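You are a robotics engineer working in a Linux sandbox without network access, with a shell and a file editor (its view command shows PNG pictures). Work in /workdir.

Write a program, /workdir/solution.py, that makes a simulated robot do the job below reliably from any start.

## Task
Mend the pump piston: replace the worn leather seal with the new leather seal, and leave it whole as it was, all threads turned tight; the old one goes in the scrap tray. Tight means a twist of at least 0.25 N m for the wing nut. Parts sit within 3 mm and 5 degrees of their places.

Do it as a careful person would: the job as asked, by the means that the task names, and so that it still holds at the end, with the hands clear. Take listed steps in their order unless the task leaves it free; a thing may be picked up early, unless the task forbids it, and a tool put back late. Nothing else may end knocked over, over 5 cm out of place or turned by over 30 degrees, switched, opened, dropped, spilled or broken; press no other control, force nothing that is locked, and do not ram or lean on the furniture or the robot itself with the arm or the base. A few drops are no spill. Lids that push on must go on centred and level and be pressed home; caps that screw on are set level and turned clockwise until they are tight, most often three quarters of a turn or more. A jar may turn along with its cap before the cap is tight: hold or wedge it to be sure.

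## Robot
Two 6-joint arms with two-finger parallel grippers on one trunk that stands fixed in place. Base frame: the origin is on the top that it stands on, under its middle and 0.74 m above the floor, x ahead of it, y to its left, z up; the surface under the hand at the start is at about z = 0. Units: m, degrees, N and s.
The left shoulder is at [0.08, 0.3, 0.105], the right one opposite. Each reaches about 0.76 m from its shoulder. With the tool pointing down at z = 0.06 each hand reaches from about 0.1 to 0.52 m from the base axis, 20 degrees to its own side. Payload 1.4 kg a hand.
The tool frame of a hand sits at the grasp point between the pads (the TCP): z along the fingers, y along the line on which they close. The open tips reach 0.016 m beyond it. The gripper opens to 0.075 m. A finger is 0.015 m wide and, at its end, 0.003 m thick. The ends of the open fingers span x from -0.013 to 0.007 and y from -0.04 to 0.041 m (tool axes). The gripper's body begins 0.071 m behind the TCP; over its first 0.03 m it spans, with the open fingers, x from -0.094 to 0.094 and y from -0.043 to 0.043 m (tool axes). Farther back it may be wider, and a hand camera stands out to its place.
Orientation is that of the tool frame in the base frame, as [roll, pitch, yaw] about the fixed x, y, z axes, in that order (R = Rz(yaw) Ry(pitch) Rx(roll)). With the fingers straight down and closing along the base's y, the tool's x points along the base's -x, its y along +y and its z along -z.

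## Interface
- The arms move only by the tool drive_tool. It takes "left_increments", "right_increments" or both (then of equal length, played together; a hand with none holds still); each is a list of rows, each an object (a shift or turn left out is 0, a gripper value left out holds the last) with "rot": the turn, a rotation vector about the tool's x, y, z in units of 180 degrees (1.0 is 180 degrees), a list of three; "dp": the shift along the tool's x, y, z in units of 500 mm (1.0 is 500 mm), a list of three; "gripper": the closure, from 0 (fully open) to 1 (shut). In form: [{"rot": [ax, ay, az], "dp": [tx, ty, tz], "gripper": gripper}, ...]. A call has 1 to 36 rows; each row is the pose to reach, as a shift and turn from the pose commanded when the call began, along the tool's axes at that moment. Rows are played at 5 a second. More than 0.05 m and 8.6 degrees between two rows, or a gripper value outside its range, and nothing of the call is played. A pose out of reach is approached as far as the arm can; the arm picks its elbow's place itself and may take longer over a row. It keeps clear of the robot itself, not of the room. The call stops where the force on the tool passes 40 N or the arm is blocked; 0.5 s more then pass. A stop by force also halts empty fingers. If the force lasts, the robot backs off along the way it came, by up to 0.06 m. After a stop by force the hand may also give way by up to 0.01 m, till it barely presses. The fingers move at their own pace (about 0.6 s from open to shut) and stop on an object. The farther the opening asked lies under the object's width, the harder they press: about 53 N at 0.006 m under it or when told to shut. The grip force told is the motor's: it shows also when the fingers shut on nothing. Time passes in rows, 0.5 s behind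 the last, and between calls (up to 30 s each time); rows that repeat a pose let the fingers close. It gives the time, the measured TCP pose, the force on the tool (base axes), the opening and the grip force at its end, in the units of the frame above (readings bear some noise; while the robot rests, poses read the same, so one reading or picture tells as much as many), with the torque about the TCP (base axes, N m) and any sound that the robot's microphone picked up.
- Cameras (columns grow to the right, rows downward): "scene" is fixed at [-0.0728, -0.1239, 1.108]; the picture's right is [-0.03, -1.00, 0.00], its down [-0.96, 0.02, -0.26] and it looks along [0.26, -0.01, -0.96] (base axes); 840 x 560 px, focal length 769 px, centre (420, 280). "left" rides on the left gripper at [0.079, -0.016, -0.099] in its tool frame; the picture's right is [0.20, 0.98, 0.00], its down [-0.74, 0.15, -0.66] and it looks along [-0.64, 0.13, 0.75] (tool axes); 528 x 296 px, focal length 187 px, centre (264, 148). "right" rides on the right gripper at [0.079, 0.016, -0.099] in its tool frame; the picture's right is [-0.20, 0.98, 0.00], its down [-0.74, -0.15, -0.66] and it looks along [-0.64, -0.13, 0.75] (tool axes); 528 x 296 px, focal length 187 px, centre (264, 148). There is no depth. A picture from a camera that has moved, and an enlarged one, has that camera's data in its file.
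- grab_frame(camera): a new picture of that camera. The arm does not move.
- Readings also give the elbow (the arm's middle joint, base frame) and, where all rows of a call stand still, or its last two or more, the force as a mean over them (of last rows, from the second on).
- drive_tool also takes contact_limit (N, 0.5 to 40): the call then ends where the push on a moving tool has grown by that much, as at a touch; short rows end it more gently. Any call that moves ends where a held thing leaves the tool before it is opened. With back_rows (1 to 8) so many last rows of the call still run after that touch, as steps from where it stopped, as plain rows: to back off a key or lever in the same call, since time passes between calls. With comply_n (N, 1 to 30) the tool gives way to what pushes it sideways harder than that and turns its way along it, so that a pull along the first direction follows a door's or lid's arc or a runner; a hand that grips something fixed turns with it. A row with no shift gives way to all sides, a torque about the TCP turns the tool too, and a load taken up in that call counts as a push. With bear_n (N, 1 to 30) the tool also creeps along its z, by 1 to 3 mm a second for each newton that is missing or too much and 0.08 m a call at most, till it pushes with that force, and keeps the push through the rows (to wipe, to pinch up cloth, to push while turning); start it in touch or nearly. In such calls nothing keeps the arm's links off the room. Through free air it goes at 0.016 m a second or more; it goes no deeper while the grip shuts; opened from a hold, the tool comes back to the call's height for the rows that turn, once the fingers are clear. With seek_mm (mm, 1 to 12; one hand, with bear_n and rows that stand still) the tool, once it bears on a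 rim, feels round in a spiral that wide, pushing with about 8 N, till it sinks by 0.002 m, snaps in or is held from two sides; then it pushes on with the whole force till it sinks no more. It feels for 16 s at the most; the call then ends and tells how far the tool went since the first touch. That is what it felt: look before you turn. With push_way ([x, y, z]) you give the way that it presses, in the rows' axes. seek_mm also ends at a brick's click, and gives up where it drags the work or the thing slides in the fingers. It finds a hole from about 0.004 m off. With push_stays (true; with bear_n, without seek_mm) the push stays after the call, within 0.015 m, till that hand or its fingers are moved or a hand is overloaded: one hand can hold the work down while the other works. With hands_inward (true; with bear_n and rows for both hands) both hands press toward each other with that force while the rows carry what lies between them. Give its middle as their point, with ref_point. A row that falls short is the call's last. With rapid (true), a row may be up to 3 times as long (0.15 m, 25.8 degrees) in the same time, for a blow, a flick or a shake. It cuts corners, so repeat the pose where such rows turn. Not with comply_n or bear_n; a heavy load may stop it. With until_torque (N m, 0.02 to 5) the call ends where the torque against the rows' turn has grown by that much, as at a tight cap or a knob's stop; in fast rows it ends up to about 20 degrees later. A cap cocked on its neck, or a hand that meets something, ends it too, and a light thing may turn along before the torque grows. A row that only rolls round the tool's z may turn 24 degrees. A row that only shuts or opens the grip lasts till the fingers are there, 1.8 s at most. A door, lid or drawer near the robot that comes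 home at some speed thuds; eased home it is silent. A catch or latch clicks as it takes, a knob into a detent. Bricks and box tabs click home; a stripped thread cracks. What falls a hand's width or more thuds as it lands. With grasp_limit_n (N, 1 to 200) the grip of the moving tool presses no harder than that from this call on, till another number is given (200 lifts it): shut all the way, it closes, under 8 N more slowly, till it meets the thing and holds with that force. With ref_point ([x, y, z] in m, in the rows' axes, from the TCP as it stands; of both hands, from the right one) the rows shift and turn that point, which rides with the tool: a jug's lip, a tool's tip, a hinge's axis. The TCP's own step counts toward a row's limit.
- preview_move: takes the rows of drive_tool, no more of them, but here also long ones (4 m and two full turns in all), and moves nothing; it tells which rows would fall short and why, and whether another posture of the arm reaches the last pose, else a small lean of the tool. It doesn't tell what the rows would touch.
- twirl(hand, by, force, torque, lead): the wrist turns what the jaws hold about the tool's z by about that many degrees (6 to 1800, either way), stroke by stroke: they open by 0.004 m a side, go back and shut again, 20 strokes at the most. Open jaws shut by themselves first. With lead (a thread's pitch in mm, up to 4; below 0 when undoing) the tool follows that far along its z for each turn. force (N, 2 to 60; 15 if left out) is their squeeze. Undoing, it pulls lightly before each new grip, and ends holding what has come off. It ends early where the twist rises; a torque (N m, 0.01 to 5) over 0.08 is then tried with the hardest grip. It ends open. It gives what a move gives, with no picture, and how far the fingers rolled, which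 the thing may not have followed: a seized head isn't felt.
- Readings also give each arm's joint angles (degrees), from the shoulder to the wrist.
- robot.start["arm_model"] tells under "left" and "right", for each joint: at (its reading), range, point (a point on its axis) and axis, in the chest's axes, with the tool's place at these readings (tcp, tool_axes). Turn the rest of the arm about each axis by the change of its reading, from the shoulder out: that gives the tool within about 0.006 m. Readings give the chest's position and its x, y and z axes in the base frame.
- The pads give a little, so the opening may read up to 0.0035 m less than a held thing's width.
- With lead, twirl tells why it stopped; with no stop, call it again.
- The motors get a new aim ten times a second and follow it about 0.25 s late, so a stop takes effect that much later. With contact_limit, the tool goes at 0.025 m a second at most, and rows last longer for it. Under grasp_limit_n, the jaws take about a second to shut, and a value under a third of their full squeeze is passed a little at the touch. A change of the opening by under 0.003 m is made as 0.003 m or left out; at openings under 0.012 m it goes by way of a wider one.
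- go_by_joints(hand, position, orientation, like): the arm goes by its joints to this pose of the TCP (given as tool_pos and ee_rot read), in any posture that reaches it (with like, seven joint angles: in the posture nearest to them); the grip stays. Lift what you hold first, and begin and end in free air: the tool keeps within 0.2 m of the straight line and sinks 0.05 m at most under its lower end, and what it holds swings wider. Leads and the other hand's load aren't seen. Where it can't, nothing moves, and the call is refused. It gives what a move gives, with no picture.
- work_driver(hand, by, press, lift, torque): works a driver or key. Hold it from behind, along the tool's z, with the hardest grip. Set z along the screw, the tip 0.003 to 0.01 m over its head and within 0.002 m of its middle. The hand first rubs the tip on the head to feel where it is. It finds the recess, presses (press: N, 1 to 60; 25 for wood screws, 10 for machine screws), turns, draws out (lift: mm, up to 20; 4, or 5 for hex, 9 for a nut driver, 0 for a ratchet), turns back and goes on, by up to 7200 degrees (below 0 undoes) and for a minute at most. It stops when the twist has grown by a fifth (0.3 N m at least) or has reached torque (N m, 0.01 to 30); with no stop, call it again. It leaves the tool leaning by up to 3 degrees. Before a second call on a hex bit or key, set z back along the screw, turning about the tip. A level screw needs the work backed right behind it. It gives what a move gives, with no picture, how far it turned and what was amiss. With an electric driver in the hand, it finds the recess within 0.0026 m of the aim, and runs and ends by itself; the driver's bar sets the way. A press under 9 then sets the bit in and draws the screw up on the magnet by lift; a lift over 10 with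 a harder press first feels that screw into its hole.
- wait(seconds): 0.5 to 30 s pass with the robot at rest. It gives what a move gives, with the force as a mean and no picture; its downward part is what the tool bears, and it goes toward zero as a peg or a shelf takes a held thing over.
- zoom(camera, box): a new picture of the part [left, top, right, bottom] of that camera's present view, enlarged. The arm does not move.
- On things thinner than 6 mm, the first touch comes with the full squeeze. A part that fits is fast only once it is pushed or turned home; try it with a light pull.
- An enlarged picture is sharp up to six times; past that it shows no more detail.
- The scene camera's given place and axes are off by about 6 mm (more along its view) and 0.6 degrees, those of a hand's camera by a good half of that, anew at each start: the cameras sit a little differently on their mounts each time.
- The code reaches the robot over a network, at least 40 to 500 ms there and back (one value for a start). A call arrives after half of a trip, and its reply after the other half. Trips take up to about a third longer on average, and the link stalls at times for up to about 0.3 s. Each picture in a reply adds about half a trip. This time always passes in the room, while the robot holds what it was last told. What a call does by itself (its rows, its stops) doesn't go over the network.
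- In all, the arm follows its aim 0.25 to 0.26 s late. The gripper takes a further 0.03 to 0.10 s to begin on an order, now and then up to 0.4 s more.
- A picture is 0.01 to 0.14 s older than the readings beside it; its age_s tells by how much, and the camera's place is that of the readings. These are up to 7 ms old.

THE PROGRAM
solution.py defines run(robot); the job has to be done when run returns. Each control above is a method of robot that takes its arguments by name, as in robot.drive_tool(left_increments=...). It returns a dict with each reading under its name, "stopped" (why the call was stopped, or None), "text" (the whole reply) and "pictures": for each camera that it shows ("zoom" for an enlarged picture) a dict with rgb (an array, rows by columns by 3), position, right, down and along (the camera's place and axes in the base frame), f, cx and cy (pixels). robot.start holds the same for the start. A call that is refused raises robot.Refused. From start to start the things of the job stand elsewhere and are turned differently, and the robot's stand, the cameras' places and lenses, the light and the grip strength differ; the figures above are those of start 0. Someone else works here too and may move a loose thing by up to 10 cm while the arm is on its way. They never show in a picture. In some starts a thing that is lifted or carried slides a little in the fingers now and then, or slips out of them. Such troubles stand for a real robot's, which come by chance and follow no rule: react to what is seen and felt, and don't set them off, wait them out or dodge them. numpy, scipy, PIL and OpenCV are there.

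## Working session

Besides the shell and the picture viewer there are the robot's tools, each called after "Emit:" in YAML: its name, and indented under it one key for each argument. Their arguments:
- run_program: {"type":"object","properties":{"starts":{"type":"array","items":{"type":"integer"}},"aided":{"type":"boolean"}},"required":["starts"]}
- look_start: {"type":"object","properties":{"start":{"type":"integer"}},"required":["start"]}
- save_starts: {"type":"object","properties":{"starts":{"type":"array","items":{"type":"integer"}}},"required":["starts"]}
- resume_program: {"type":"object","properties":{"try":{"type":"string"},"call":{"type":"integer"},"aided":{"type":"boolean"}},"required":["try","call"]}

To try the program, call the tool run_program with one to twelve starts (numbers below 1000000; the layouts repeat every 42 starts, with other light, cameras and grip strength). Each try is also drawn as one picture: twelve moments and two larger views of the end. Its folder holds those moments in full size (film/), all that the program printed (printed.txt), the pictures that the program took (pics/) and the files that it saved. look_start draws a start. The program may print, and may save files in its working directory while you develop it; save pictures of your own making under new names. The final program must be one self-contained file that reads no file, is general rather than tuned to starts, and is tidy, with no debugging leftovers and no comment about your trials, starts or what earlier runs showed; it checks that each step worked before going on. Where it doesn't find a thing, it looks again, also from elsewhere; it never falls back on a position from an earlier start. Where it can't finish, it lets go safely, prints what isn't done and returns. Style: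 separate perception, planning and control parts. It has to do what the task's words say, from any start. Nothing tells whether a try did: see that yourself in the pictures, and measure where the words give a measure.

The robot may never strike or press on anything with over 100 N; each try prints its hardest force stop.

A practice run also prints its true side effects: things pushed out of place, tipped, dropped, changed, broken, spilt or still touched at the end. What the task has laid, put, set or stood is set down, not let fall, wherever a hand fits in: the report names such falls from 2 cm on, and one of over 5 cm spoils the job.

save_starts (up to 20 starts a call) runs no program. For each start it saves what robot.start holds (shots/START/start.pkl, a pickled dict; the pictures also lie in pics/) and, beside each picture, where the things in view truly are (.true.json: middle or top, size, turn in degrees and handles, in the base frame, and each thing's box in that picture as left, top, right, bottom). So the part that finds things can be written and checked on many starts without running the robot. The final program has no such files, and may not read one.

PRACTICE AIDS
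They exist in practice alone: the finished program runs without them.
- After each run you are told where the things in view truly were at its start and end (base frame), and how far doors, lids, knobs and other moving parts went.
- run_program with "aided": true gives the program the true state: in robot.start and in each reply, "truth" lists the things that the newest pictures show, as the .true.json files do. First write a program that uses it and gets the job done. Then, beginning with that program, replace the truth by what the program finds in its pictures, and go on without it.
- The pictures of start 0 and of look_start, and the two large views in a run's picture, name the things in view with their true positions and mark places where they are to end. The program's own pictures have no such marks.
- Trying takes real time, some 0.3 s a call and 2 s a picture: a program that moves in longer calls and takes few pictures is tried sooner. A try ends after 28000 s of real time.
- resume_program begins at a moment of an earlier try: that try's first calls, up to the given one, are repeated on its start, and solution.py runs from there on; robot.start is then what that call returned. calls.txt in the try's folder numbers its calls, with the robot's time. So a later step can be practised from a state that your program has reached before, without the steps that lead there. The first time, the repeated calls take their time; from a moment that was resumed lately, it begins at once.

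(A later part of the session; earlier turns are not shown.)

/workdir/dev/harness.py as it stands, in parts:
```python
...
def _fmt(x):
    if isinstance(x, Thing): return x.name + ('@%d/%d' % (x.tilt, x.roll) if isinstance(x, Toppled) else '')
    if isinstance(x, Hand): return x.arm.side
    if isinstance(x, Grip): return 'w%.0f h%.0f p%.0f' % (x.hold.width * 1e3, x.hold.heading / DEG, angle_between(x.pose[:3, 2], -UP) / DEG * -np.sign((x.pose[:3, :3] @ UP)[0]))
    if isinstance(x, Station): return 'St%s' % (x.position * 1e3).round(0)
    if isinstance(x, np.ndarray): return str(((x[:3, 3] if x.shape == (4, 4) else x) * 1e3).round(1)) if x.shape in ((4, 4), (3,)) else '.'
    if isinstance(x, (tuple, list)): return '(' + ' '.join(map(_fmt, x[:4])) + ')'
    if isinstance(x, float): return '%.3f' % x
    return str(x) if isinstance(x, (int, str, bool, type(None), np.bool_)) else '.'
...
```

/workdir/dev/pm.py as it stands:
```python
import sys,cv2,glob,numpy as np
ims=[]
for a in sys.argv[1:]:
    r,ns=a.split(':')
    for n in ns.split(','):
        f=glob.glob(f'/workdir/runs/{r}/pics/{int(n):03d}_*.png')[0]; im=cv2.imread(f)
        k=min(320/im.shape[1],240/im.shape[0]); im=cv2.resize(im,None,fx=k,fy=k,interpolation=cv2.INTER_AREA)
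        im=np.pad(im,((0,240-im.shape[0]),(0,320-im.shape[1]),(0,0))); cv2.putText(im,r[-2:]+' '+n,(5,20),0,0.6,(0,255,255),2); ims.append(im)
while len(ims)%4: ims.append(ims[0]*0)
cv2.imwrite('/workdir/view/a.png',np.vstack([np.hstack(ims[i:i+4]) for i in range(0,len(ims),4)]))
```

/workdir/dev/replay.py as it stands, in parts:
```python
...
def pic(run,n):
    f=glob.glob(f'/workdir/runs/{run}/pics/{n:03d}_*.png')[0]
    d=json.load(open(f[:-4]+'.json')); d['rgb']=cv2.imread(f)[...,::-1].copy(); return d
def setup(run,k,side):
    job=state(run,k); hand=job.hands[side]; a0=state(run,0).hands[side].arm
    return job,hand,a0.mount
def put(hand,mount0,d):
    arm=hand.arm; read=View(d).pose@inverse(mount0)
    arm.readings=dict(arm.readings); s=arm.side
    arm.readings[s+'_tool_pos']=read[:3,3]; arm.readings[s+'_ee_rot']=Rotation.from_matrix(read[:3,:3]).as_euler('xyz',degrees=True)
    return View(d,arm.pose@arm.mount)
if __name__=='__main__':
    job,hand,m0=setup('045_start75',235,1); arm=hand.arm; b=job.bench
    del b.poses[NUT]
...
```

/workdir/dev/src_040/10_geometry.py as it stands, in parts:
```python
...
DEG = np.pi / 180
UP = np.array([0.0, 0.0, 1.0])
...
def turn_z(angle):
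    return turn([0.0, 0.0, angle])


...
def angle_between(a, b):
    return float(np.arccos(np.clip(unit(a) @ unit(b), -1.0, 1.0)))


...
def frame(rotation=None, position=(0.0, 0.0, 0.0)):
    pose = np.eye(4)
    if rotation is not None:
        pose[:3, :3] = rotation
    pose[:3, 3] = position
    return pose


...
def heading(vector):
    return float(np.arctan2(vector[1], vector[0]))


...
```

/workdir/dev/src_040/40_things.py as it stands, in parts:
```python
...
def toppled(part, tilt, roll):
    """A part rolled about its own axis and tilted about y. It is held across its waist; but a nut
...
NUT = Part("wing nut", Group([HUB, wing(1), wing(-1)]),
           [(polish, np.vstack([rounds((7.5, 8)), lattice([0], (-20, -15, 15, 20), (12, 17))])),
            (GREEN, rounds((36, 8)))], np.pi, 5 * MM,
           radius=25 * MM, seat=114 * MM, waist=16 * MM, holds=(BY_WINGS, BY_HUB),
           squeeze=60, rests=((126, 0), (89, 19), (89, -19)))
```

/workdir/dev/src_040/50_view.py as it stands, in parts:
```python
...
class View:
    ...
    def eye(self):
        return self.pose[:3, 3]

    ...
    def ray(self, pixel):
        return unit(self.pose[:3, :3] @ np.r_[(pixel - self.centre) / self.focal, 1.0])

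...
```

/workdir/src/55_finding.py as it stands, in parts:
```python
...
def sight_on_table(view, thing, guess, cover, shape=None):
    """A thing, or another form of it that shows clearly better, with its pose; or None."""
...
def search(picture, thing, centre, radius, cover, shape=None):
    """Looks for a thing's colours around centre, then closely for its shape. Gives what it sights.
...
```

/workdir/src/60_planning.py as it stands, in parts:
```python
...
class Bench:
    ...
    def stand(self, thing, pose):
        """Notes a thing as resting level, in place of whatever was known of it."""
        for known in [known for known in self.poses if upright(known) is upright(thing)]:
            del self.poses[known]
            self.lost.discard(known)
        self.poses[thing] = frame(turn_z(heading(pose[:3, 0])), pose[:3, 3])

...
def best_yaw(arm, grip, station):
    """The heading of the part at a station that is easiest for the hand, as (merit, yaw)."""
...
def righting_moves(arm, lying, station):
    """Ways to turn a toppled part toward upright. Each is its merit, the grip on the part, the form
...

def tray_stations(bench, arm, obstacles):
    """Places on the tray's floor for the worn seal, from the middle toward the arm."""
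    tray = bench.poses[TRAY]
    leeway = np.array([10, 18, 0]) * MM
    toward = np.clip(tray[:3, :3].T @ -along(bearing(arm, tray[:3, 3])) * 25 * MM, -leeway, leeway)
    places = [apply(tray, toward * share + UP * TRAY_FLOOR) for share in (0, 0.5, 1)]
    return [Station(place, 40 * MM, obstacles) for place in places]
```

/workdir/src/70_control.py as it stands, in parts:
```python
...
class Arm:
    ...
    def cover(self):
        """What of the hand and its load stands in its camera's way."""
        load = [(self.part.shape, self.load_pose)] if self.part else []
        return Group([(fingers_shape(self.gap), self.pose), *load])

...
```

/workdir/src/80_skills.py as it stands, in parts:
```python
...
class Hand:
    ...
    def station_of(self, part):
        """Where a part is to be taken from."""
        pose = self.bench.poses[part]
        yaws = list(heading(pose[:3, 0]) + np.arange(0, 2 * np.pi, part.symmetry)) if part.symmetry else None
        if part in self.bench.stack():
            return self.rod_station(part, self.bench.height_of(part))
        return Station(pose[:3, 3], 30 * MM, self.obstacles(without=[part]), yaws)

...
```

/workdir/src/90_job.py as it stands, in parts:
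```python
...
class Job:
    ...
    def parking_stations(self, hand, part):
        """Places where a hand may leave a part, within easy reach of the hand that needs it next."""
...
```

```bash
cd /workdir; sed -n '1,/#404/p' runs/046_start75/log.txt | grep -v "is_on_rod\|-> " | sed 's/  */ /g' | cut -c1-150 | awk 'NR<32 || /#33[0-9]|#34[0-9]|#35[0-9]|#36/'
```

```text
647.4 #236 match nut pic 236 sup 0.70 seen 1.00 at [ 255. -188.2 143.7] d [ 0.9 1. -0.3 1. -1.2 -0.5]
647.4 #236 see_held True grip [ 1.8 -0.2 23. ] tilt 1.0 at [ 255. -188.2 143.7]
647.4 #237 match nut pic 237 sup 0.66 seen 1.00 at [ 254.9 -188.3 143.8] d [-0.1 -0.1 0.1 -0. 0.1 0.1]
647.4 #237 see_held True grip [ 1.9 -0.2 22.9] tilt 1.0 at [ 254.9 -188.3 143.8]
647.4 #237 line_up 1.036
647.4 #238 match stack pic 238 sup 0.72 seen 0.93 at [ 255.3 -190.1 0. ] d [ 0.3 0.4 0. 0.4 -0.1 0.2]
647.4 #239 match nut pic 239 sup 0.68 seen 1.00 at [ 255. -188.1 143.6] d [ 0.1 0.1 -0.2 0. 0.3 0.3]
647.4 #239 see_held True grip [ 1.8 -0.2 23.1] tilt 1.1 at [ 255. -188.1 143.6]
651.4 #241 glide r n2 err [ 0. 0.3 -0.5] q [-0. 0.2 -0.1 0. -0. 0.3] at [ 254. -192. 154.] F[2. 0. 2.] Tz -0.01 gap 48.2/53
651.4 #241 trim True err [0. 0.3 0.5]
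651.4 #242 match stack pic 242 sup 0.73 seen 0.83 at [ 255.5 -190.4 0.1] d [0.5 0.1 0.1 0.4 0. 0.1]
651.4 #243 match nut pic 243 sup 0.64 seen 1.00 at [ 254.6 -190.6 130.5] d [ 0.1 0.1 -0.1 0.1 -0.1 0.1]
651.4 #243 see_held True grip [ 1.7 -0.3 23.2] tilt 0.1 at [ 254.6 -190.6 130.5]
654.4 #245 trim True err [-0.1 0. 0.3]
654.4 #246 match stack pic 246 sup 0.74 seen 0.83 at [ 255.3 -190.2 0.1] d [ 0.3 0.3 0.1 0.2 -0.1 0.2]
654.4 #247 match nut pic 247 sup 0.67 seen 1.00 at [ 255. -191.4 130.6] d [-0.1 -0.1 0.1 0. -0.2 -0.2]
654.4 #247 see_held True grip [ 1.7 -0.3 23.1] tilt 0.5 at [ 255. -191.4 130.6]
656.6 #248 glide r n2 err [-0.9 -0.2 1.2] q [-0.1 -0.4 0.1 0. -0.2 0. ] at [ 255. -192. 146.] F[-1. 0. -0.] Tz -0.02 gap 48.1/52
656.6 #249 match stack pic 249 sup 0.72 seen 0.84 at [ 255.3 -190.8 -0.1] d [ 0.3 -0.3 -0.1 0.1 0. 0. ]
656.6 #250 match nut pic 250 sup 0.60 seen 1.00 at [ 255.7 -190.2 122.3] d [ 0.6 0.5 -0.3 1.3 -1.8 -0.2]
656.6 #250 see_held True grip [ 1. -0.5 23.4] tilt 0.2 at [ 255.7 -190.2 122.3]
656.6 #250 RES aim 0 0 pre -0.2 -0.4 post 0.9 0.2 z -4.6 tilt 0.2
658.3 #251 lift 0.129
659.8 #252 glide r n2 err [ 2.7 1.8 -2.9] q [-0. 0.7 0. -0.6 -0.1 -0. ] at [ 257. -190. 159.] F[ 2. 1. -0.] Tz 0.01 gap 48.2/53
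659.8 #252 line_up 1.036
659.8 #253 match stack pic 253 sup 0.68 seen 0.91 at [ 254.9 -190.5 0.3] d [-0.1 0. 0.3 0.3 -0. 0.1]
659.8 #254 match nut pic 254 sup 0.63 seen 1.00 at [ 258.3 -188.3 136.2] d [ 0.1 -0.1 0.2 0.6 -1.4 -0.2]
659.8 #254 see_held True grip [ 1. -0.6 23.2] tilt 1.5 at [ 258.3 -188.3 136.2]
661.9 #255 glide r n1 err [1. 0.4 0.2] q [ 0.1 0.2 -0.2 -0. 0.3 0.2] at [ 256. -191. 155.] F[-2. -0. -2.] Tz -0.03 gap 48.2/53
665.2 #258 trim True err [-0.1 -0.1 0.5]
665.2 #259 match stack pic 259 sup 0.72 seen 0.85 at [ 255.2 -190.2 -0.1] d [ 0.2 0.3 -0.1 0.3 -0. 0.1]
770.2 #330 match nut pic 330 sup 0.64 seen 1.00 at [ 253.3 -191.6 125.7] d [ 0.5 0.6 0.2 1.9 -2.2 -0.5]
770.2 #330 see_held True grip [-1.9 -1.5 23.5] tilt 1.1 at [ 253.3 -191.6 125.7]
770.2 #330 RES aim 0 0 pre -0.4 0.5 post -0.4 0.5 z -1.1 tilt 1.1
788.5 #331 !! drive_tool None the right tool went since the first touch: [0.0003, 0.0, 0.0001]
788.5 #332 match stack pic 332 sup 0.69 seen 0.85 at [ 255.7 -189.9 -0.7] d [ 0.7 0.6 -0.7 0.3 -0.1 -0. ]
788.5 #333 match nut pic 333 sup 0.71 seen 1.00 at [ 254.8 -190.8 125. ] d [ 0.3 0.3 -0.1 1. -1.1 -0.1]
788.5 #333 see_held True grip [-2.3 -1.6 23.5] tilt 0.5 at [ 254.8 -190.8 125. ]
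788.5 #333 RES seek None post -0.6 0.4 z -1.4 tilt 0.5
790.5 #334 lift 0.128
791.8 #335 glide r n1 err [ 1.5 1.5 -0.9] q [ 0. 0.3 -0.2 -0.2 -0.1 -0.1] at [ 255. -191. 154.] F[2. 0. 1.] Tz 0.02 gap 48.1/52
791.8 #335 line_up 1.036
791.8 #336 match stack pic 336 sup 0.66 seen 0.88 at [ 253.3 -191.1 0.9] d [-1.7 -0.6 0.9 0. 0.2 0.2]
791.8 #337 match nut pic 337 sup 0.64 seen 1.00 at [ 255.2 -190. 130.3] d [ 0. 0.1 0. 0.5 -0.1 0.3]
791.8 #337 see_held True grip [-2.4 -1.6 23.5] tilt 2.7 at [ 255.2 -190. 130.3]
793.9 #338 glide r n1 err [ 3.7 3. -3.4] q [-0. -0.4 0.8 -2. -0.1 0.2] at [ 258. -188. 152.] F[-1. -2. -2.] Tz 0.00 gap 48.1/52
802.7 #346 trim False err [ 3.7 2.4 -0.9]
802.7 #347 match stack pic 347 sup 0.69 seen 0.91 at [ 252.7 -191.3 0.9] d [-2.3 -0.8 0.9 0.1 0.4 0.2]
802.7 #348 match nut pic 348 sup 0.62 seen 1.00 at [ 257.2 -188.6 129.9] d [-0.1 -0.1 0. -0.3 0.3 0.1]
802.7 #348 see_held True grip [-2.3 -1.5 23.5] tilt 1.2 at [ 257.2 -188.6 129.9]
804.9 #349 glide r n1 err [ 4.1 2.5 -0.3] q [ 0.1 -0.2 -0.1 -1.1 0.2 -0.1] at [ 258. -189. 155.] F[-1. 1. -2.] Tz -0.03 gap 48.1/52
813.8 #357 trim False err [ 4.5 3.4 -1.3]
813.8 #358 match stack pic 358 sup 0.69 seen 0.93 at [ 252.9 -191.3 1.1] d [-2.1 -0.8 1.1 -0. 0.3 0.2]
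813.8 #359 match nut pic 359 sup 0.68 seen 1.00 at [ 258. -188. 130.1] d [-0.1 -0.1 0.4 0.3 0.2 0.1]
813.8 #359 see_held True grip [-2.1 -1.5 23.1] tilt 0.7 at [ 258. -188. 130.1]
815.9 #360 glide r n1 err [ 3.1 2.4 -2.9] q [-0. 0.4 0.1 -1. -0.1 0.1] at [ 257. -188. 152.] F[ 0. 0. -1.] Tz 0.02 gap 48.1/52
824.7 #368 trim False err [ 3.5 1.6 -0.9]
824.7 #369 match stack pic 369 sup 0.68 seen 0.90 at [ 253.1 -191.8 1. ] d [-1.9 -1.3 1. 0.2 0.4 0.1]
```

```bash
cd /workdir/dev; cat > t3.py <<'E'
import glob,re,numpy as np,collections
rows=collections.defaultdict(list)
def vec(s): return np.array(s.split(),float)
for f in sorted(glob.glob('/workdir/runs/0[2345]*/log.txt')):
    run=f.split('/')[-2]
    if run[:3]<'026' or run[:3]=='046': continue
    L=open(f).read().split('\n'); part=None; i=0
    while i<len(L):
        l=L[i]
        m=re.search(r'take (wing nut|new seal|follower|spacer)',l)
        if m: part=m[1]
        if 'start_on_rod' in l and 'SETBACK' not in l:
            ind=len(l[11:])-len(l[11:].lstrip()); j=i+1; held=None
            while j<len(L) and len(L[j][11:])-len(L[j][11:].lstrip())>ind:
                x=L[j]; d=len(x[11:])-len(x[11:].lstrip())
                if (m:=re.search(r'see_held True .* at \[(.*?)\]',x)): held=vec(m[1])
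                if (m:=re.search(r'is_on_rod \[(.*?)\]',x)) and d==ind+2: rows[part].append((run,*(held-vec(m[1])-[0,0,127])))
                j+=1
            i=j; continue
        i+=1
for p,r in rows.items():
    z=np.array([x[3] for x in r]); lat=np.array([np.hypot(x[1],x[2]) for x in r])
    print(p,len(r),'z',np.sort(z).round(1).tolist()[::1 if p=='wing nut' else 3], 'max',np.sort(z)[-6:].round(1),'lat on',np.percentile(lat[z<-2],[50,90,100]).round(1))
E
python t3.py; python pm.py 044_start75:541,551,553,556,560,562,565,571,573,576,578,581,583,587,590,594,596,603,609,612
```

```text
new seal 55 z [-9.4, -8.9, -8.1, -7.7, -7.6, -7.4, -7.2, -7.0, -6.9, -6.8, -6.4, -6.2, -6.0, -5.9, -5.6, -5.3, -5.0, -4.1, -3.5] max [-4.9 -4.8 -4.1 -4.  -3.7 -3.5] lat on [0.4 0.6 1.2]
follower 54 z [-12.8, -9.1, -8.4, -8.2, -7.8, -7.5, -7.5, -7.2, -7.0, -6.8, -6.7, -6.6, -6.4, -6.1, -5.9, -5.7, -4.8, -4.2] max [-4.8 -4.8 -4.4 -4.2 -4.1 -3.9] lat on [0.5 0.8 1.4]
spacer 54 z [-8.8, -7.5, -7.3, -6.6, -6.4, -6.3, -6.1, -5.9, -5.8, -5.4, -5.1, -5.0, -4.9, -4.3, -4.1, -3.8, -3.0, -2.4] max [-3.  -2.8 -2.5 -2.4 -2.  -0.6] lat on [0.4 0.7 1. ]
wing nut 54 z [-5.7, -5.1, -5.0, -4.8, -4.7, -4.7, -4.6, -4.6, -4.6, -4.6, -4.5, -4.5, -4.5, -4.5, -4.5, -4.4, -4.4, -4.3, -4.2, -4.2, -4.2, -4.2, -4.2, -4.1, -4.1, -4.1, -4.0, -4.0, -4.0, -4.0, -3.9, -3.9, -3.8, -3.8, -3.8, -3.8, -3.8, -3.8, -3.7, -3.7, -3.7, -3.7, -3.7, -3.6, -3.6, -3.4, -2.8, -2.4, -2.3, -2.1, -1.7, -1.6, -1.5, -0.7] max [-2.3 -2.1 -1.7 -1.6 -1.5 -0.7] lat on [0.5 0.9 1.6]
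```

View /workdir/view/a.png

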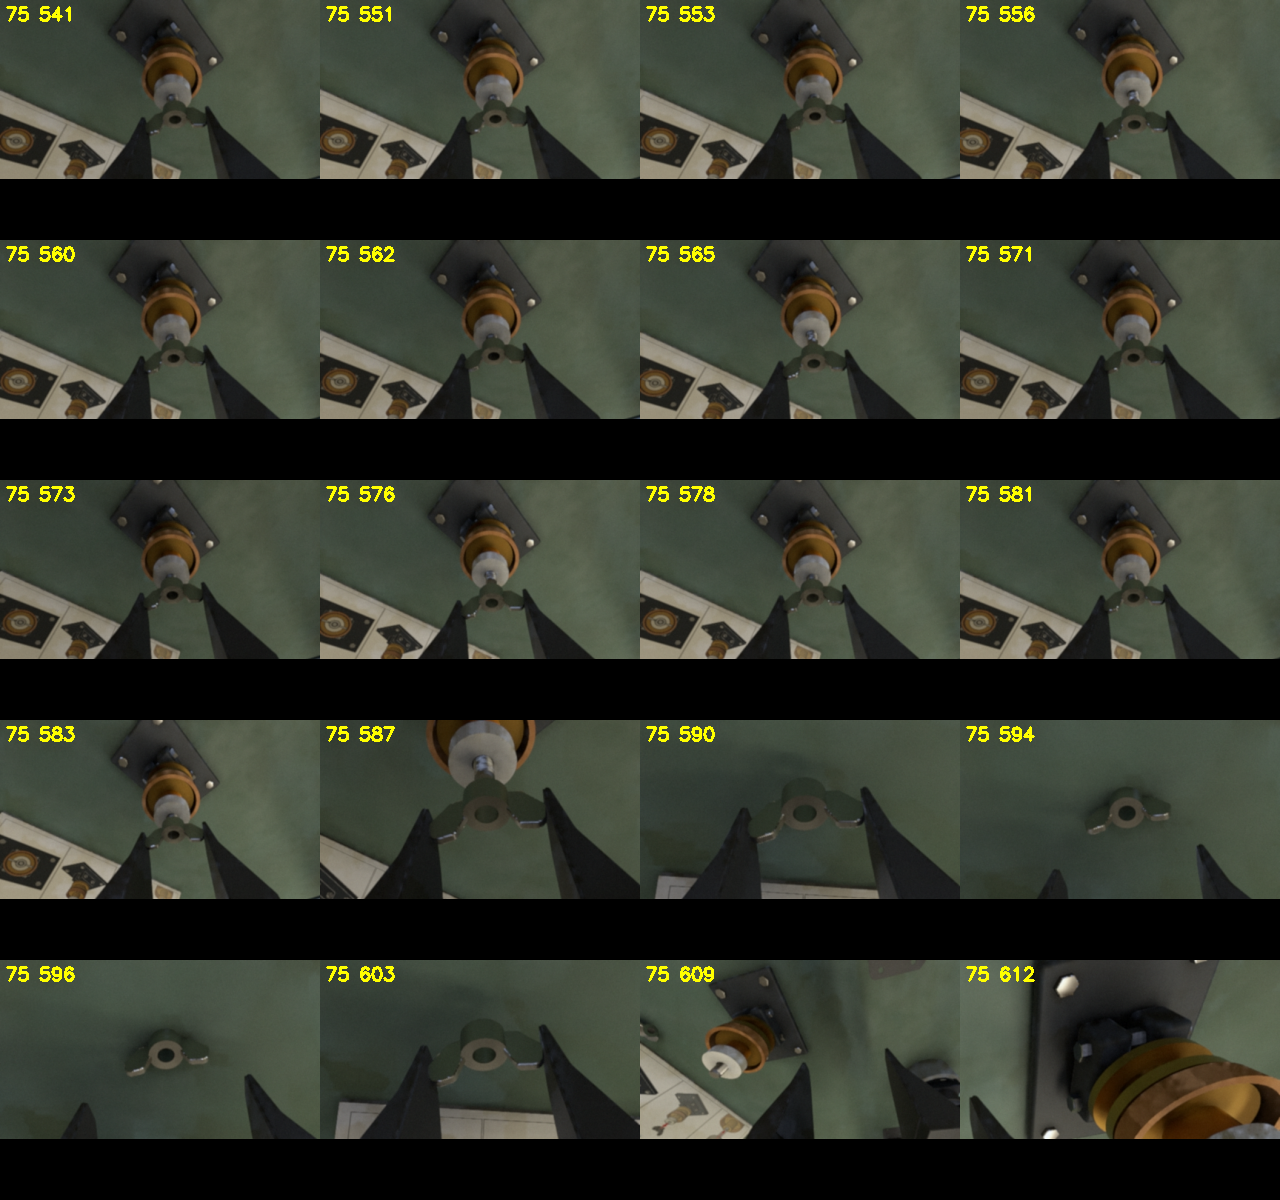

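```bash
cd /workdir/dev; python pm.py 044_start75:621,622,625,626,630,633,641,643,647,649,656,658,663,665,670,672,676,678,686,688,692,694,701,707
```

```text
(no output)
```

View /workdir/view/a.png

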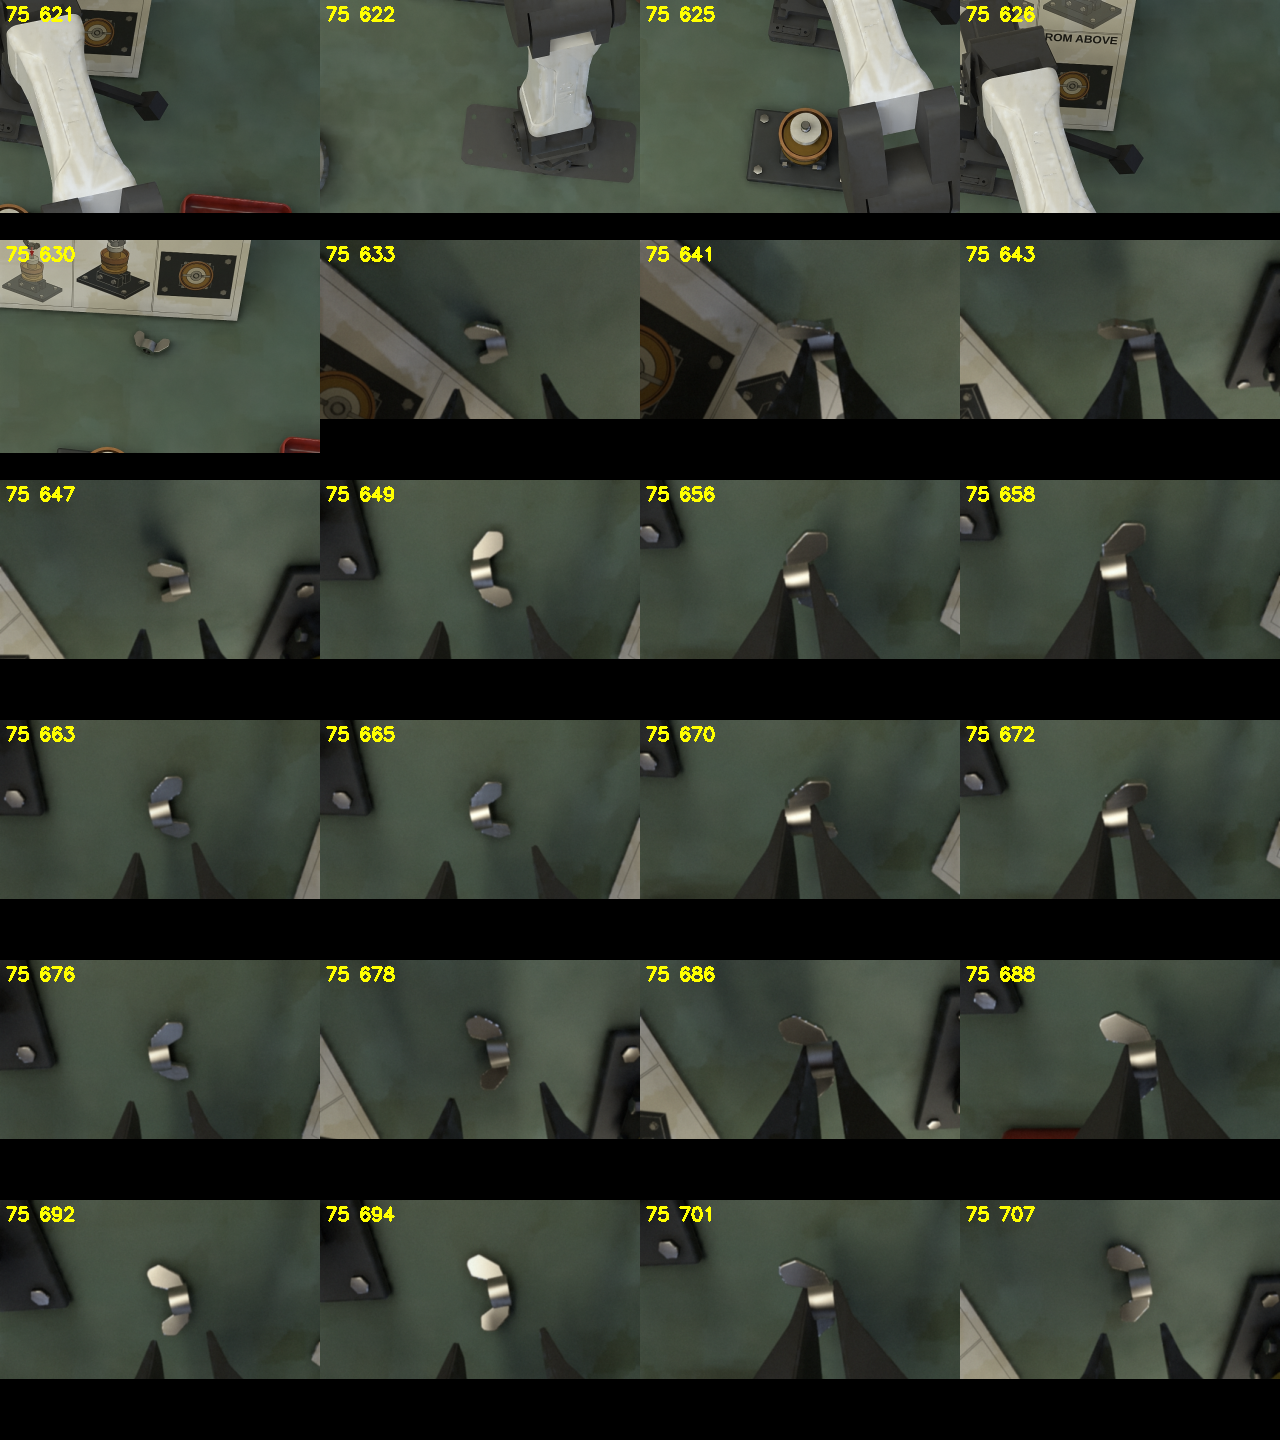

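```bash
cd /workdir/dev; cat > t4.py <<'E'
from replay import *
job,hand,m0=setup('045_start75',235,1); arm=hand.arm; b=job.bench
b.poses.pop(NUT)
for n,guess in ((633,(.42,-.3)),(647,(.36,-.26)),(649,(.36,-.26)),(665,(.37,-.26)),(678,(.37,-.26)),(694,(.37,-.26))):
    arm.readings=dict(arm.readings,right_finger_gap=0.042)
    v=put(hand,m0,pic('044_start75',n))
    r=v.ray(v.size/2); g=v.eye-r*(v.eye[2]-0.01)/r[2]
    s=sight_on_table(v,NUT,frame(None,g*[1,1,0]),arm.cover())
    if s is None or not isinstance(s[0],Toppled):
        s=max((sight_on_table(v,toppled(NUT,89,r),frame(turn_z(y*DEG),g*[1,1,0]),arm.cover()) or (NUT,None) for r in (19,-19) for y in (0,)),key=lambda s:isinstance(s[0],Toppled))
    if s[1] is None: print(n,'none'); continue
    lying,pose=s; b.stand(lying,pose)
    print(n,lying.tilt,lying.roll,pose[:3,3].round(3),'heading',round(heading(pose[:3,0])/DEG))
    stations = {h: list(job.parking_stations(h, lying))[::3] for h in job.hands}
    moves=sorted([(*m,h) for h in job.hands for m in righting_moves(h.arm,lying,h.station_of(lying))],key=lambda m:-m[0])
    print(' stations',len(stations[hand]))
    for m,grip,raised,rg,h in moves[:8]:
        print('   %.3f'%m,h.arm.side,'w%.0f h%.0f p%.0f'%(grip.hold.width*1e3,grip.hold.heading/DEG,angle_between(grip.pose[:3,2],-UP)/DEG*-np.sign((grip.pose[:3,:3]@UP)[0])),'->',raised.tilt,'best goal %.2f'%max(best_yaw(h.arm,rg,s)[0] for s in stations[h]))
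E
python t4.py; cd ..; grep -h -A3 "stand_up wing nut" runs/0[23]*/log.txt | grep "stand_up\|take" | cut -c12-90 | head -70
```

```text
633 89 -19 [ 0.44 -0.23  0.  ] heading -19
 stations 20
   0.108 right w14 h90 p15 -> 89 best goal 1.00
   0.105 right w14 h90 p20 -> 89 best goal 1.00
   0.103 right w14 h90 p10 -> 89 best goal 1.00
   0.102 right w14 h270 p-20 -> 89 best goal 1.00
   0.102 right w14 h90 p25 -> 89 best goal 1.00
   0.102 right w14 h270 p-25 -> 89 best goal 1.00
   0.098 right w14 h90 p30 -> 89 best goal 1.00
   0.098 right w14 h270 p-30 -> 89 best goal 1.00
647 89 -19 [ 0.37 -0.25 -0.  ] heading 11
 stations 20
   0.120 right w14 h270 p-0 -> 89 best goal 1.00
   0.119 right w14 h90 p-0 -> 89 best goal 1.00
   0.117 right w14 h270 p-5 -> 89 best goal 1.00
   0.117 right w14 h270 p5 -> 89 best goal 1.00
   0.116 right w14 h90 p5 -> 89 best goal 1.00
   0.116 right w14 h90 p-5 -> 89 best goal 1.00
   0.114 right w14 h270 p-10 -> 89 best goal 1.00
   0.114 right w14 h270 p10 -> 89 best goal 1.00
649 89 -19 [ 0.37 -0.25 -0.  ] heading 10
 stations 20
   0.121 right w14 h90 p-0 -> 89 best goal 1.00
   0.121 right w14 h270 p-0 -> 89 best goal 1.00
   0.117 right w14 h90 p-5 -> 89 best goal 1.00
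   0.117 right w14 h90 p5 -> 89 best goal 1.00
   0.117 right w14 h270 p-5 -> 89 best goal 1.00
   0.117 right w14 h270 p5 -> 89 best goal 1.00
   0.114 right w14 h90 p-10 -> 89 best goal 1.00
   0.114 right w14 h90 p10 -> 89 best goal 1.00
665 89 19 [ 0.38 -0.25  0.  ] heading 15
 stations 20
   0.120 right w14 h270 p-0 -> 89 best goal 1.00
   0.117 right w14 h270 p-5 -> 89 best goal 1.00
   0.117 right w14 h270 p5 -> 89 best goal 1.00
   0.114 right w14 h90 p-0 -> 89 best goal 1.00
   0.114 right w14 h270 p-10 -> 89 best goal 1.00
   0.114 right w14 h270 p10 -> 89 best goal 1.00
   0.111 right w14 h90 p-5 -> 89 best goal 1.00
   0.111 right w14 h90 p5 -> 89 best goal 1.00
678 89 19 [ 0.37 -0.25 -0.  ] heading 8
 stations 20
   0.121 right w14 h90 p-0 -> 89 best goal 1.00
   0.121 right w14 h270 p-0 -> 89 best goal 1.00
   0.117 right w14 h90 p-5 -> 89 best goal 1.00
   0.117 right w14 h90 p5 -> 89 best goal 1.00
   0.117 right w14 h270 p-5 -> 89 best goal 1.00
   0.117 right w14 h270 p5 -> 89 best goal 1.00
   0.114 right w14 h90 p-10 -> 89 best goal 1.00
   0.114 right w14 h90 p10 -> 89 best goal 1.00
694 89 19 [ 0.38 -0.25 -0.  ] heading -171
 stations 20
   0.121 right w14 h90 p-0 -> 89 best goal 1.00
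   0.121 right w14 h270 p-0 -> 89 best goal 1.00
   0.117 right w14 h90 p-5 -> 89 best goal 1.00
   0.117 right w14 h90 p5 -> 89 best goal 1.00
   0.117 right w14 h270 p-5 -> 89 best goal 1.00
   0.117 right w14 h270 p5 -> 89 best goal 1.00
   0.114 right w14 h90 p-10 -> 89 best goal 1.00
   0.114 right w14 h90 p10 -> 89 best goal 1.00
stand_up wing nut@126
  take wing nut@126 [ 7.1  0.  18.2]
stand_up wing nut@126
stand_up wing nut@126
stand_up wing nut@126
  take wing nut@126 [-2.7  0.  19. ]
stand_up wing nut@126
  take wing nut@126 [ 1.6  0.  18.2]
stand_up wing nut@90
  take wing nut@90 [ 4.2  0.  19.8]
stand_up wing nut@90
  take wing nut@90 [ 4.2  0.  19.8]
stand_up wing nut@90
  take wing nut@90 [ 4.2  0.  19.8]
stand_up wing nut@90
  take wing nut@90 [ 4.2  0.  19.8]
stand_up wing nut@90
SETBACK in stand_up moving the wing nut about does not help
stand_up wing nut@90
SETBACK in stand_up moving the wing nut about does not help
stand_up wing nut@90
SETBACK in stand_up moving the wing nut about does not help
stand_up wing nut@90
SETBACK in stand_up moving the wing nut about does not help
stand_up wing nut@90
SETBACK in stand_up moving the wing nut about does not help
stand_up wing nut@89
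  take wing nut@89 [ 4.3  0.  20.1]
stand_up wing nut@126
  take wing nut@126 [-2.7  0.  19. ]
stand_up wing nut@126
  take wing nut@126 [ 1.6  0.  18.2]
stand_up wing nut@89
  take wing nut@89 [ 1.7  0.  19.4]
stand_up wing nut@89
  take wing nut@89 [ 1.7  0.  19.4]
stand_up wing nut@89
  take wing nut@89 [-5.9  0.  19.2]
stand_up wing nut@89
SETBACK in stand_up moving the wing nut about does not help
stand_up wing nut@89
SETBACK in stand_up moving the wing nut about does not help
stand_up wing nut@89
SETBACK in stand_up moving the wing nut about does not help
stand_up wing nut@126/0
stand_up wing nut@126/0
  take wing nut@126/0 w50 h0 p-10
stand_up wing nut@126/0
  take wing nut@126/0 w50 h0 p-10
stand_up wing nut@126/0
  take wing nut@126/0 w50 h0 p-10
stand_up wing nut@126/0
  take wing nut@126/0 w50 h0 p-10
stand_up wing nut@126/0
SETBACK in stand_up moving the wing nut about does not help
stand_up wing nut@126/0
SETBACK in stand_up moving the wing nut about does not help
stand_up wing nut@126/0
SETBACK in stand_up moving the wing nut about does not help
stand_up wing nut@126/0
SETBACK in stand_up moving the wing nut about does not help
stand_up wing nut@126/0
SETBACK in stand_up moving the wing nut about does not help
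stand_up wing nut@126/0
SETBACK in stand_up moving the wing nut about does not help
stand_up wing nut@89/-19
  take wing nut@89/-19 w14 h90 p-0
stand_up wing nut@89/19
  take wing nut@89/19 w14 h90 p-0
stand_up wing nut@89/-19
```

```bash
cd /workdir; for f in $(grep -l "stand_up wing nut@89/" runs/*/log.txt); do echo == $f; grep -A45 "stand_up wing nut@89/" $f | grep "stand_up\|take \|lower\|match nut.* sup 0.[5-9]\|-> wing\|start_nut\|SETB" | sed 's/  */ /g' | cut -c1-110 | head -24; done | head -120; diff <(sed -n '/^def righting_moves/,/^def leaned/p' dev/src_030/60_planning.py) <(sed -n '/^def righting_moves/,/^def leaned/p' src/60_planning.py)
```

```text
== runs/032_start11/log.txt
175.8 #110 stand_up wing nut@89/-19
175.8 #110 take wing nut@89/-19 w14 h90 p-0
181.3 #112 match nut@89 pic 112 sup 0.66 seen 1.00 at [200.2 -5.6 1. ] d [ 0.2 -0.1 -0.1 -0.5 -0.6 0.2]
181.3 #112 -> wing nut@89/-19
190.4 #118 match nut@37 pic 118 sup 0.73 seen 0.61 at [208.3 -6.1 42.4] d [-0.1 0.2 1.1 -0.8 -1.4 -1. ]
199.1 #120 match nut@37 pic 120 sup 0.71 seen 0.61 at [351.9 189.9 36.3] d [ 0.2 0. -0.1 0.4 -0.2 -0. ]
199.1 #120 lower [353.2 189.9 0. ] -1.144
204.4 #124 match nut pic 124 sup 0.80 seen 1.00 at [350.6 197.4 -1.3] d [-2.7 8.2 -0.5 0.1 0.3 -0.7]
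204.4 #124 -> wing nut
204.4 #124 take spacer w34 h0 p8
== runs/032_start6/log.txt
195.9 #128 stand_up wing nut@89/19
195.9 #128 take wing nut@89/19 w14 h90 p-0
213.0 #130 match nut@89 pic 130 sup 0.53 seen 1.00 at [116.1 12.7 3.4] d [-1.3 -0.5 3.4 -0.5 -0.3 -0. ]
213.0 #132 match nut@89 pic 132 sup 0.51 seen 1.00 at [116.1 12.5 2.8] d [ 8.8 -0.6 2.8 -0.4 -0.4 1.5]
213.0 #137 SETBACK in take the wing nut is not as it was
227.2 #140 match nut@89 pic 140 sup 0.62 seen 1.00 at [117. 12.5 -0.2] d [-0.4 -0.7 -0.2 -0.8 -0.1 0.4]
227.2 #140 -> wing nut@89/-19
227.2 #140 stand_up wing nut@89/-19
227.2 #140 take wing nut@89/-19 w14 h90 p-0
231.5 #142 match nut@89 pic 142 sup 0.57 seen 1.00 at [116.5 13.6 3.5] d [-0.5 1.1 3.7 -0.5 -0.2 -0.4]
231.5 #142 -> wing nut@89/-19
241.0 #148 match nut@37 pic 148 sup 0.62 seen 0.56 at [124.4 11.8 46.5] d [-0.1 -0. 0.2 -1.3 -0.8 -0.7]
249.0 #150 match nut@37 pic 150 sup 0.66 seen 0.56 at [291. 227.7 36.7] d [ 0.6 0.1 -0.2 1.2 -0.9 -1.4]
249.0 #150 lower [291.4 227.2 0. ] -1.352
254.7 #154 match nut pic 154 sup 0.77 seen 1.00 at [289.2 233.9 -1.9] d [-1.3 7.5 -0. 0.2 0.4 2.8]
254.7 #154 -> wing nut
254.7 #154 take spacer w34 h0 p8
== runs/033_start13/log.txt
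201.7 #124 stand_up wing nut@89/-19
201.7 #124 take wing nut@89/-19 w14 h270 p-10
212.9 #126 match nut@89 pic 126 sup 0.60 seen 1.00 at [ 315.7 -180.4 -0.5] d [ 0.8 -2.9 -0.9 -0.1 -0.2 -1.5]
212.9 #126 match nut@89 pic 126 sup 0.60 seen 1.00 at [ 315.7 -180.4 -0.5] d [ 0.8 -2.9 -0.9 -0.1 -0.2 -1.5]
212.9 #126 -> wing nut@89/-19
222.4 #132 match nut@37 pic 132 sup 0.52 seen 0.79 at [ 324.4 -184.4 42.5] d [ 1. 0.3 2.7 -1.1 -0.6 -4.4]
230.0 #134 match nut@37 pic 134 sup 0.58 seen 0.78 at [ 420.5 -358.1 38.9] d [-0.3 -1.1 0.5 -1.6 -0.4 -0.9]
230.0 #134 lower [ 422.7 -355.1 0. ] -5.649
235.6 #138 match nut pic 138 sup 0.71 seen 1.00 at [ 417.8 -363.5 -0.4] d [-4.9 -7.2 0.9 -0.2 0.7 1.9]
235.6 #138 -> wing nut
235.6 #138 take spacer w34 h0 p8
522.5 #305 stand_up wing nut@89/-19
522.5 #305 take wing nut@89/-19 w14 h90 p-10
533.2 #307 match nut@89 pic 307 sup 0.67 seen 1.00 at [ 385.1 -285. 1.9] d [2.3 3.6 1.1 0.1 0.3 0.4]
533.2 #307 match nut@89 pic 307 sup 0.67 seen 1.00 at [ 385.1 -285. 1.9] d [2.3 3.6 1.1 0.1 0.3 0.4]
533.2 #307 -> wing nut@89/-19
543.7 #314 match nut@37 pic 314 sup 0.65 seen 0.57 at [ 387.8 -276.7 41.1] d [ 0.6 -0.1 0.6 0.5 -0.2 -0.8]
548.4 #316 match nut@37 pic 316 sup 0.62 seen 0.57 at [ 262. -136.4 36.5] d [ 0.7 0. -0.6 0.4 1. -0.2]
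548.4 #316 lower [ 262.7 -135.1 0. ] -0.103
554.1 #320 match nut pic 320 sup 0.72 seen 1.00 at [ 256.8 -135. 2. ] d [-7.7 1.5 0.6 0.2 -0.1 -2. ]
554.1 #320 -> wing nut
554.1 #320 start_nut
554.1 #320 take wing nut w49 h0 p10
560.5 #322 match nut pic 322 sup 0.68 seen 1.00 at [ 260.6 -136.3 1.7] d [ 3.9 -1.3 -0.3 0.3 0. -0.2]
== runs/033_start14/log.txt
183.1 #120 stand_up wing nut@89/-19
183.1 #120 SETBACK in stand_up no hand can take the toppled wing nut
194.9 #121 stand_up wing nut@89/-19
194.9 #121 SETBACK in stand_up no hand can take the toppled wing nut
196.5 #122 stand_up wing nut@89/-19
196.5 #122 SETBACK in stand_up no hand can take the toppled wing nut
198.0 #123 stand_up wing nut@89/-19
198.0 #123 SETBACK in stand_up no hand can take the toppled wing nut
199.5 #124 stand_up wing nut@89/-19
199.5 #124 SETBACK in stand_up no hand can take the toppled wing nut
201.1 #125 stand_up wing nut@89/-19
201.1 #125 SETBACK in stand_up moving the wing nut about does not help
201.9 #126 stand_up wing nut@89/-19
201.9 #126 SETBACK in stand_up moving the wing nut about does not help
202.7 #127 stand_up wing nut@89/-19
202.7 #127 SETBACK in stand_up moving the wing nut about does not help
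203.5 #128 stand_up wing nut@89/-19
203.5 #128 SETBACK in stand_up moving the wing nut about does not help
204.3 #129 stand_up wing nut@89/-19
204.3 #129 SETBACK in stand_up moving the wing nut about does not help
205.1 #130 stand_up wing nut@89/-19
205.1 #130 SETBACK in stand_up moving the wing nut about does not help
== runs/033_start15/log.txt
200.1 #119 stand_up wing nut@89/19
239.2 #135 take wing nut@89/19 w14 h270 p-0
242.0 #137 match nut@89 pic 137 sup 0.59 seen 1.00 at [163. -15.3 2.8] d [-0.9 4.6 2.6 0.6 0.3 -0.5]
242.0 #137 match nut@89 pic 137 sup 0.59 seen 1.00 at [163. -15.3 2.8] d [-0.9 4.6 2.6 0.6 0.3 -0.5]
242.0 #137 -> wing nut@89/19
253.2 #144 match nut@37 pic 144 sup 0.68 seen 0.59 at [170.9 -10.6 43.1] d [-0.3 0.4 -0.7 1.5 -0.8 -0.6]
259.2 #146 match nut@37 pic 146 sup 0.74 seen 0.59 at [193.3 -15.8 35. ] d [ 0.6 0.4 -0.8 -0.8 -0.2 0.1]
259.2 #146 lower [193.1 -15.2 0. ] -4.364
== runs/033_start16/log.txt
333.9 #226 stand_up wing nut@89/19
333.9 #226 SETBACK in stand_up no hand can take the toppled wing nut
333.9 #226 stand_up wing nut@89/19
333.9 #226 SETBACK in stand_up no hand can take the toppled wing nut
333.9 #226 stand_up wing nut@89/19
333.9 #226 SETBACK in stand_up no hand can take the toppled wing nut
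333.9 #226 stand_up wing nut@89/19
333.9 #226 SETBACK in stand_up no hand can take the toppled wing nut
333.9 #226 stand_up wing nut@89/19
333.9 #226 SETBACK in stand_up no hand can take the toppled wing nut
333.9 #226 stand_up wing nut@89/19
333.9 #226 SETBACK in stand_up moving the wing nut about does not help
333.9 #226 stand_up wing nut@89/19
333.9 #226 SETBACK in stand_up moving the wing nut about does not help
333.9 #226 stand_up wing nut@89/19
333.9 #226 SETBACK in stand_up moving the wing nut about does not help
333.9 #226 stand_up wing nut@89/19
333.9 #226 SETBACK in stand_up moving the wing nut about does not help
333.9 #226 stand_up wing nut@89/19
333.9 #226 SETBACK in stand_up moving the wing nut about does not help
== runs/033_start2/log.txt
245.6 #149 stand_up wing nut@89/19
245.6 #149 take wing nut@89/19 w14 h270 p35
256.3 #158 SETBACK in take the wing nut is not as it was
== runs/033_start3/log.txt
232.6 #113 stand_up wing nut@89/-19
232.6 #113 take wing nut@89/-19 w14 h270 p-5
243.2 #115 match nut@89 pic 115 sup 0.73 seen 1.00 at [201.1 -8.5 3.4] d [ 0.6 1.2 4.5 -0. -0.1 -0.8]
243.2 #115 match nut@89 pic 115 sup 0.73 seen 1.00 at [201.1 -8.5 3.4] d [ 0.6 1.2 4.5 -0. -0.1 -0.8]
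243.2 #115 -> wing nut@89/-19
256.4 #122 match nut@37 pic 122 sup 0.65 seen 0.60 at [194.7 -4.8 45.2] d [-1. -1.7 -1. 0.5 -1.6 -0.6]
269.4 #124 match nut@37 pic 124 sup 0.73 seen 0.58 at [382. 267.2 36.7] d [-1.8 -1. 0.4 -1.4 4.8 4. ]
269.4 #124 lower [390.1 265.7 0. ] -5.078
1,9c1,15
< def righting_moves(lying):
<     """Ways to turn a toppled part up as far as the hand can lean near the table, the farthest first.
< 
<     Each is the grip on it, the form that it has when it is set down, and the same grip on that form."""
<     for swing in range(85, 0, -15):
<         raised = toppled(lying.part, max(lying.tilt - swing, 0))
<         for grip in (grip_of(lying, (45 - swing) * DEG),
<                      grip_of(lying, (swing - 40) * DEG) @ frame(turn_z(np.pi))):
<             yield grip, raised, grip @ lying.lie @ inverse(raised.lie)
---
> def righting_moves(arm, lying, station):
>     """Ways to turn a toppled part toward upright. Each is its merit, the grip on the part, the form
>     that the part has when it is set down, and the same grip on that form."""
>     for grip in grips_on_fallen(lying):
>         merit = best_yaw(arm, grip, station)[0] if clears_table(grip, grip.hold.opening, 3 * MM) else 0
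>         if merit <= 0:
>             continue
>         for swing in {min(swing, lying.tilt) for swing in (85, 75, 65, 52, 40, 20, 0)}:
>             raised = toppled(lying.part, lying.tilt - swing, lying.roll)
>             raised_grip = Grip(grip.hold, grip.pose @ lying.lie @ inverse(raised.lie))
>             if clears_table(raised_grip, grip.hold.width + 12 * MM, 9 * MM):
>                 lean = max(angle_between(g.pose[:3, 2], -UP) for g in (grip, raised_grip))
>                 level_jaws = (1 - abs(raised_grip.pose[1, 2])) ** 3
>                 gain = np.exp(-max(raised.tilt - 15, 0) / 35) * (1 - 0.3 * lean) * level_jaws
>                 yield merit ** 0.3 * steadiness(arm, station.position) * gain, grip, raised, raised_grip
```

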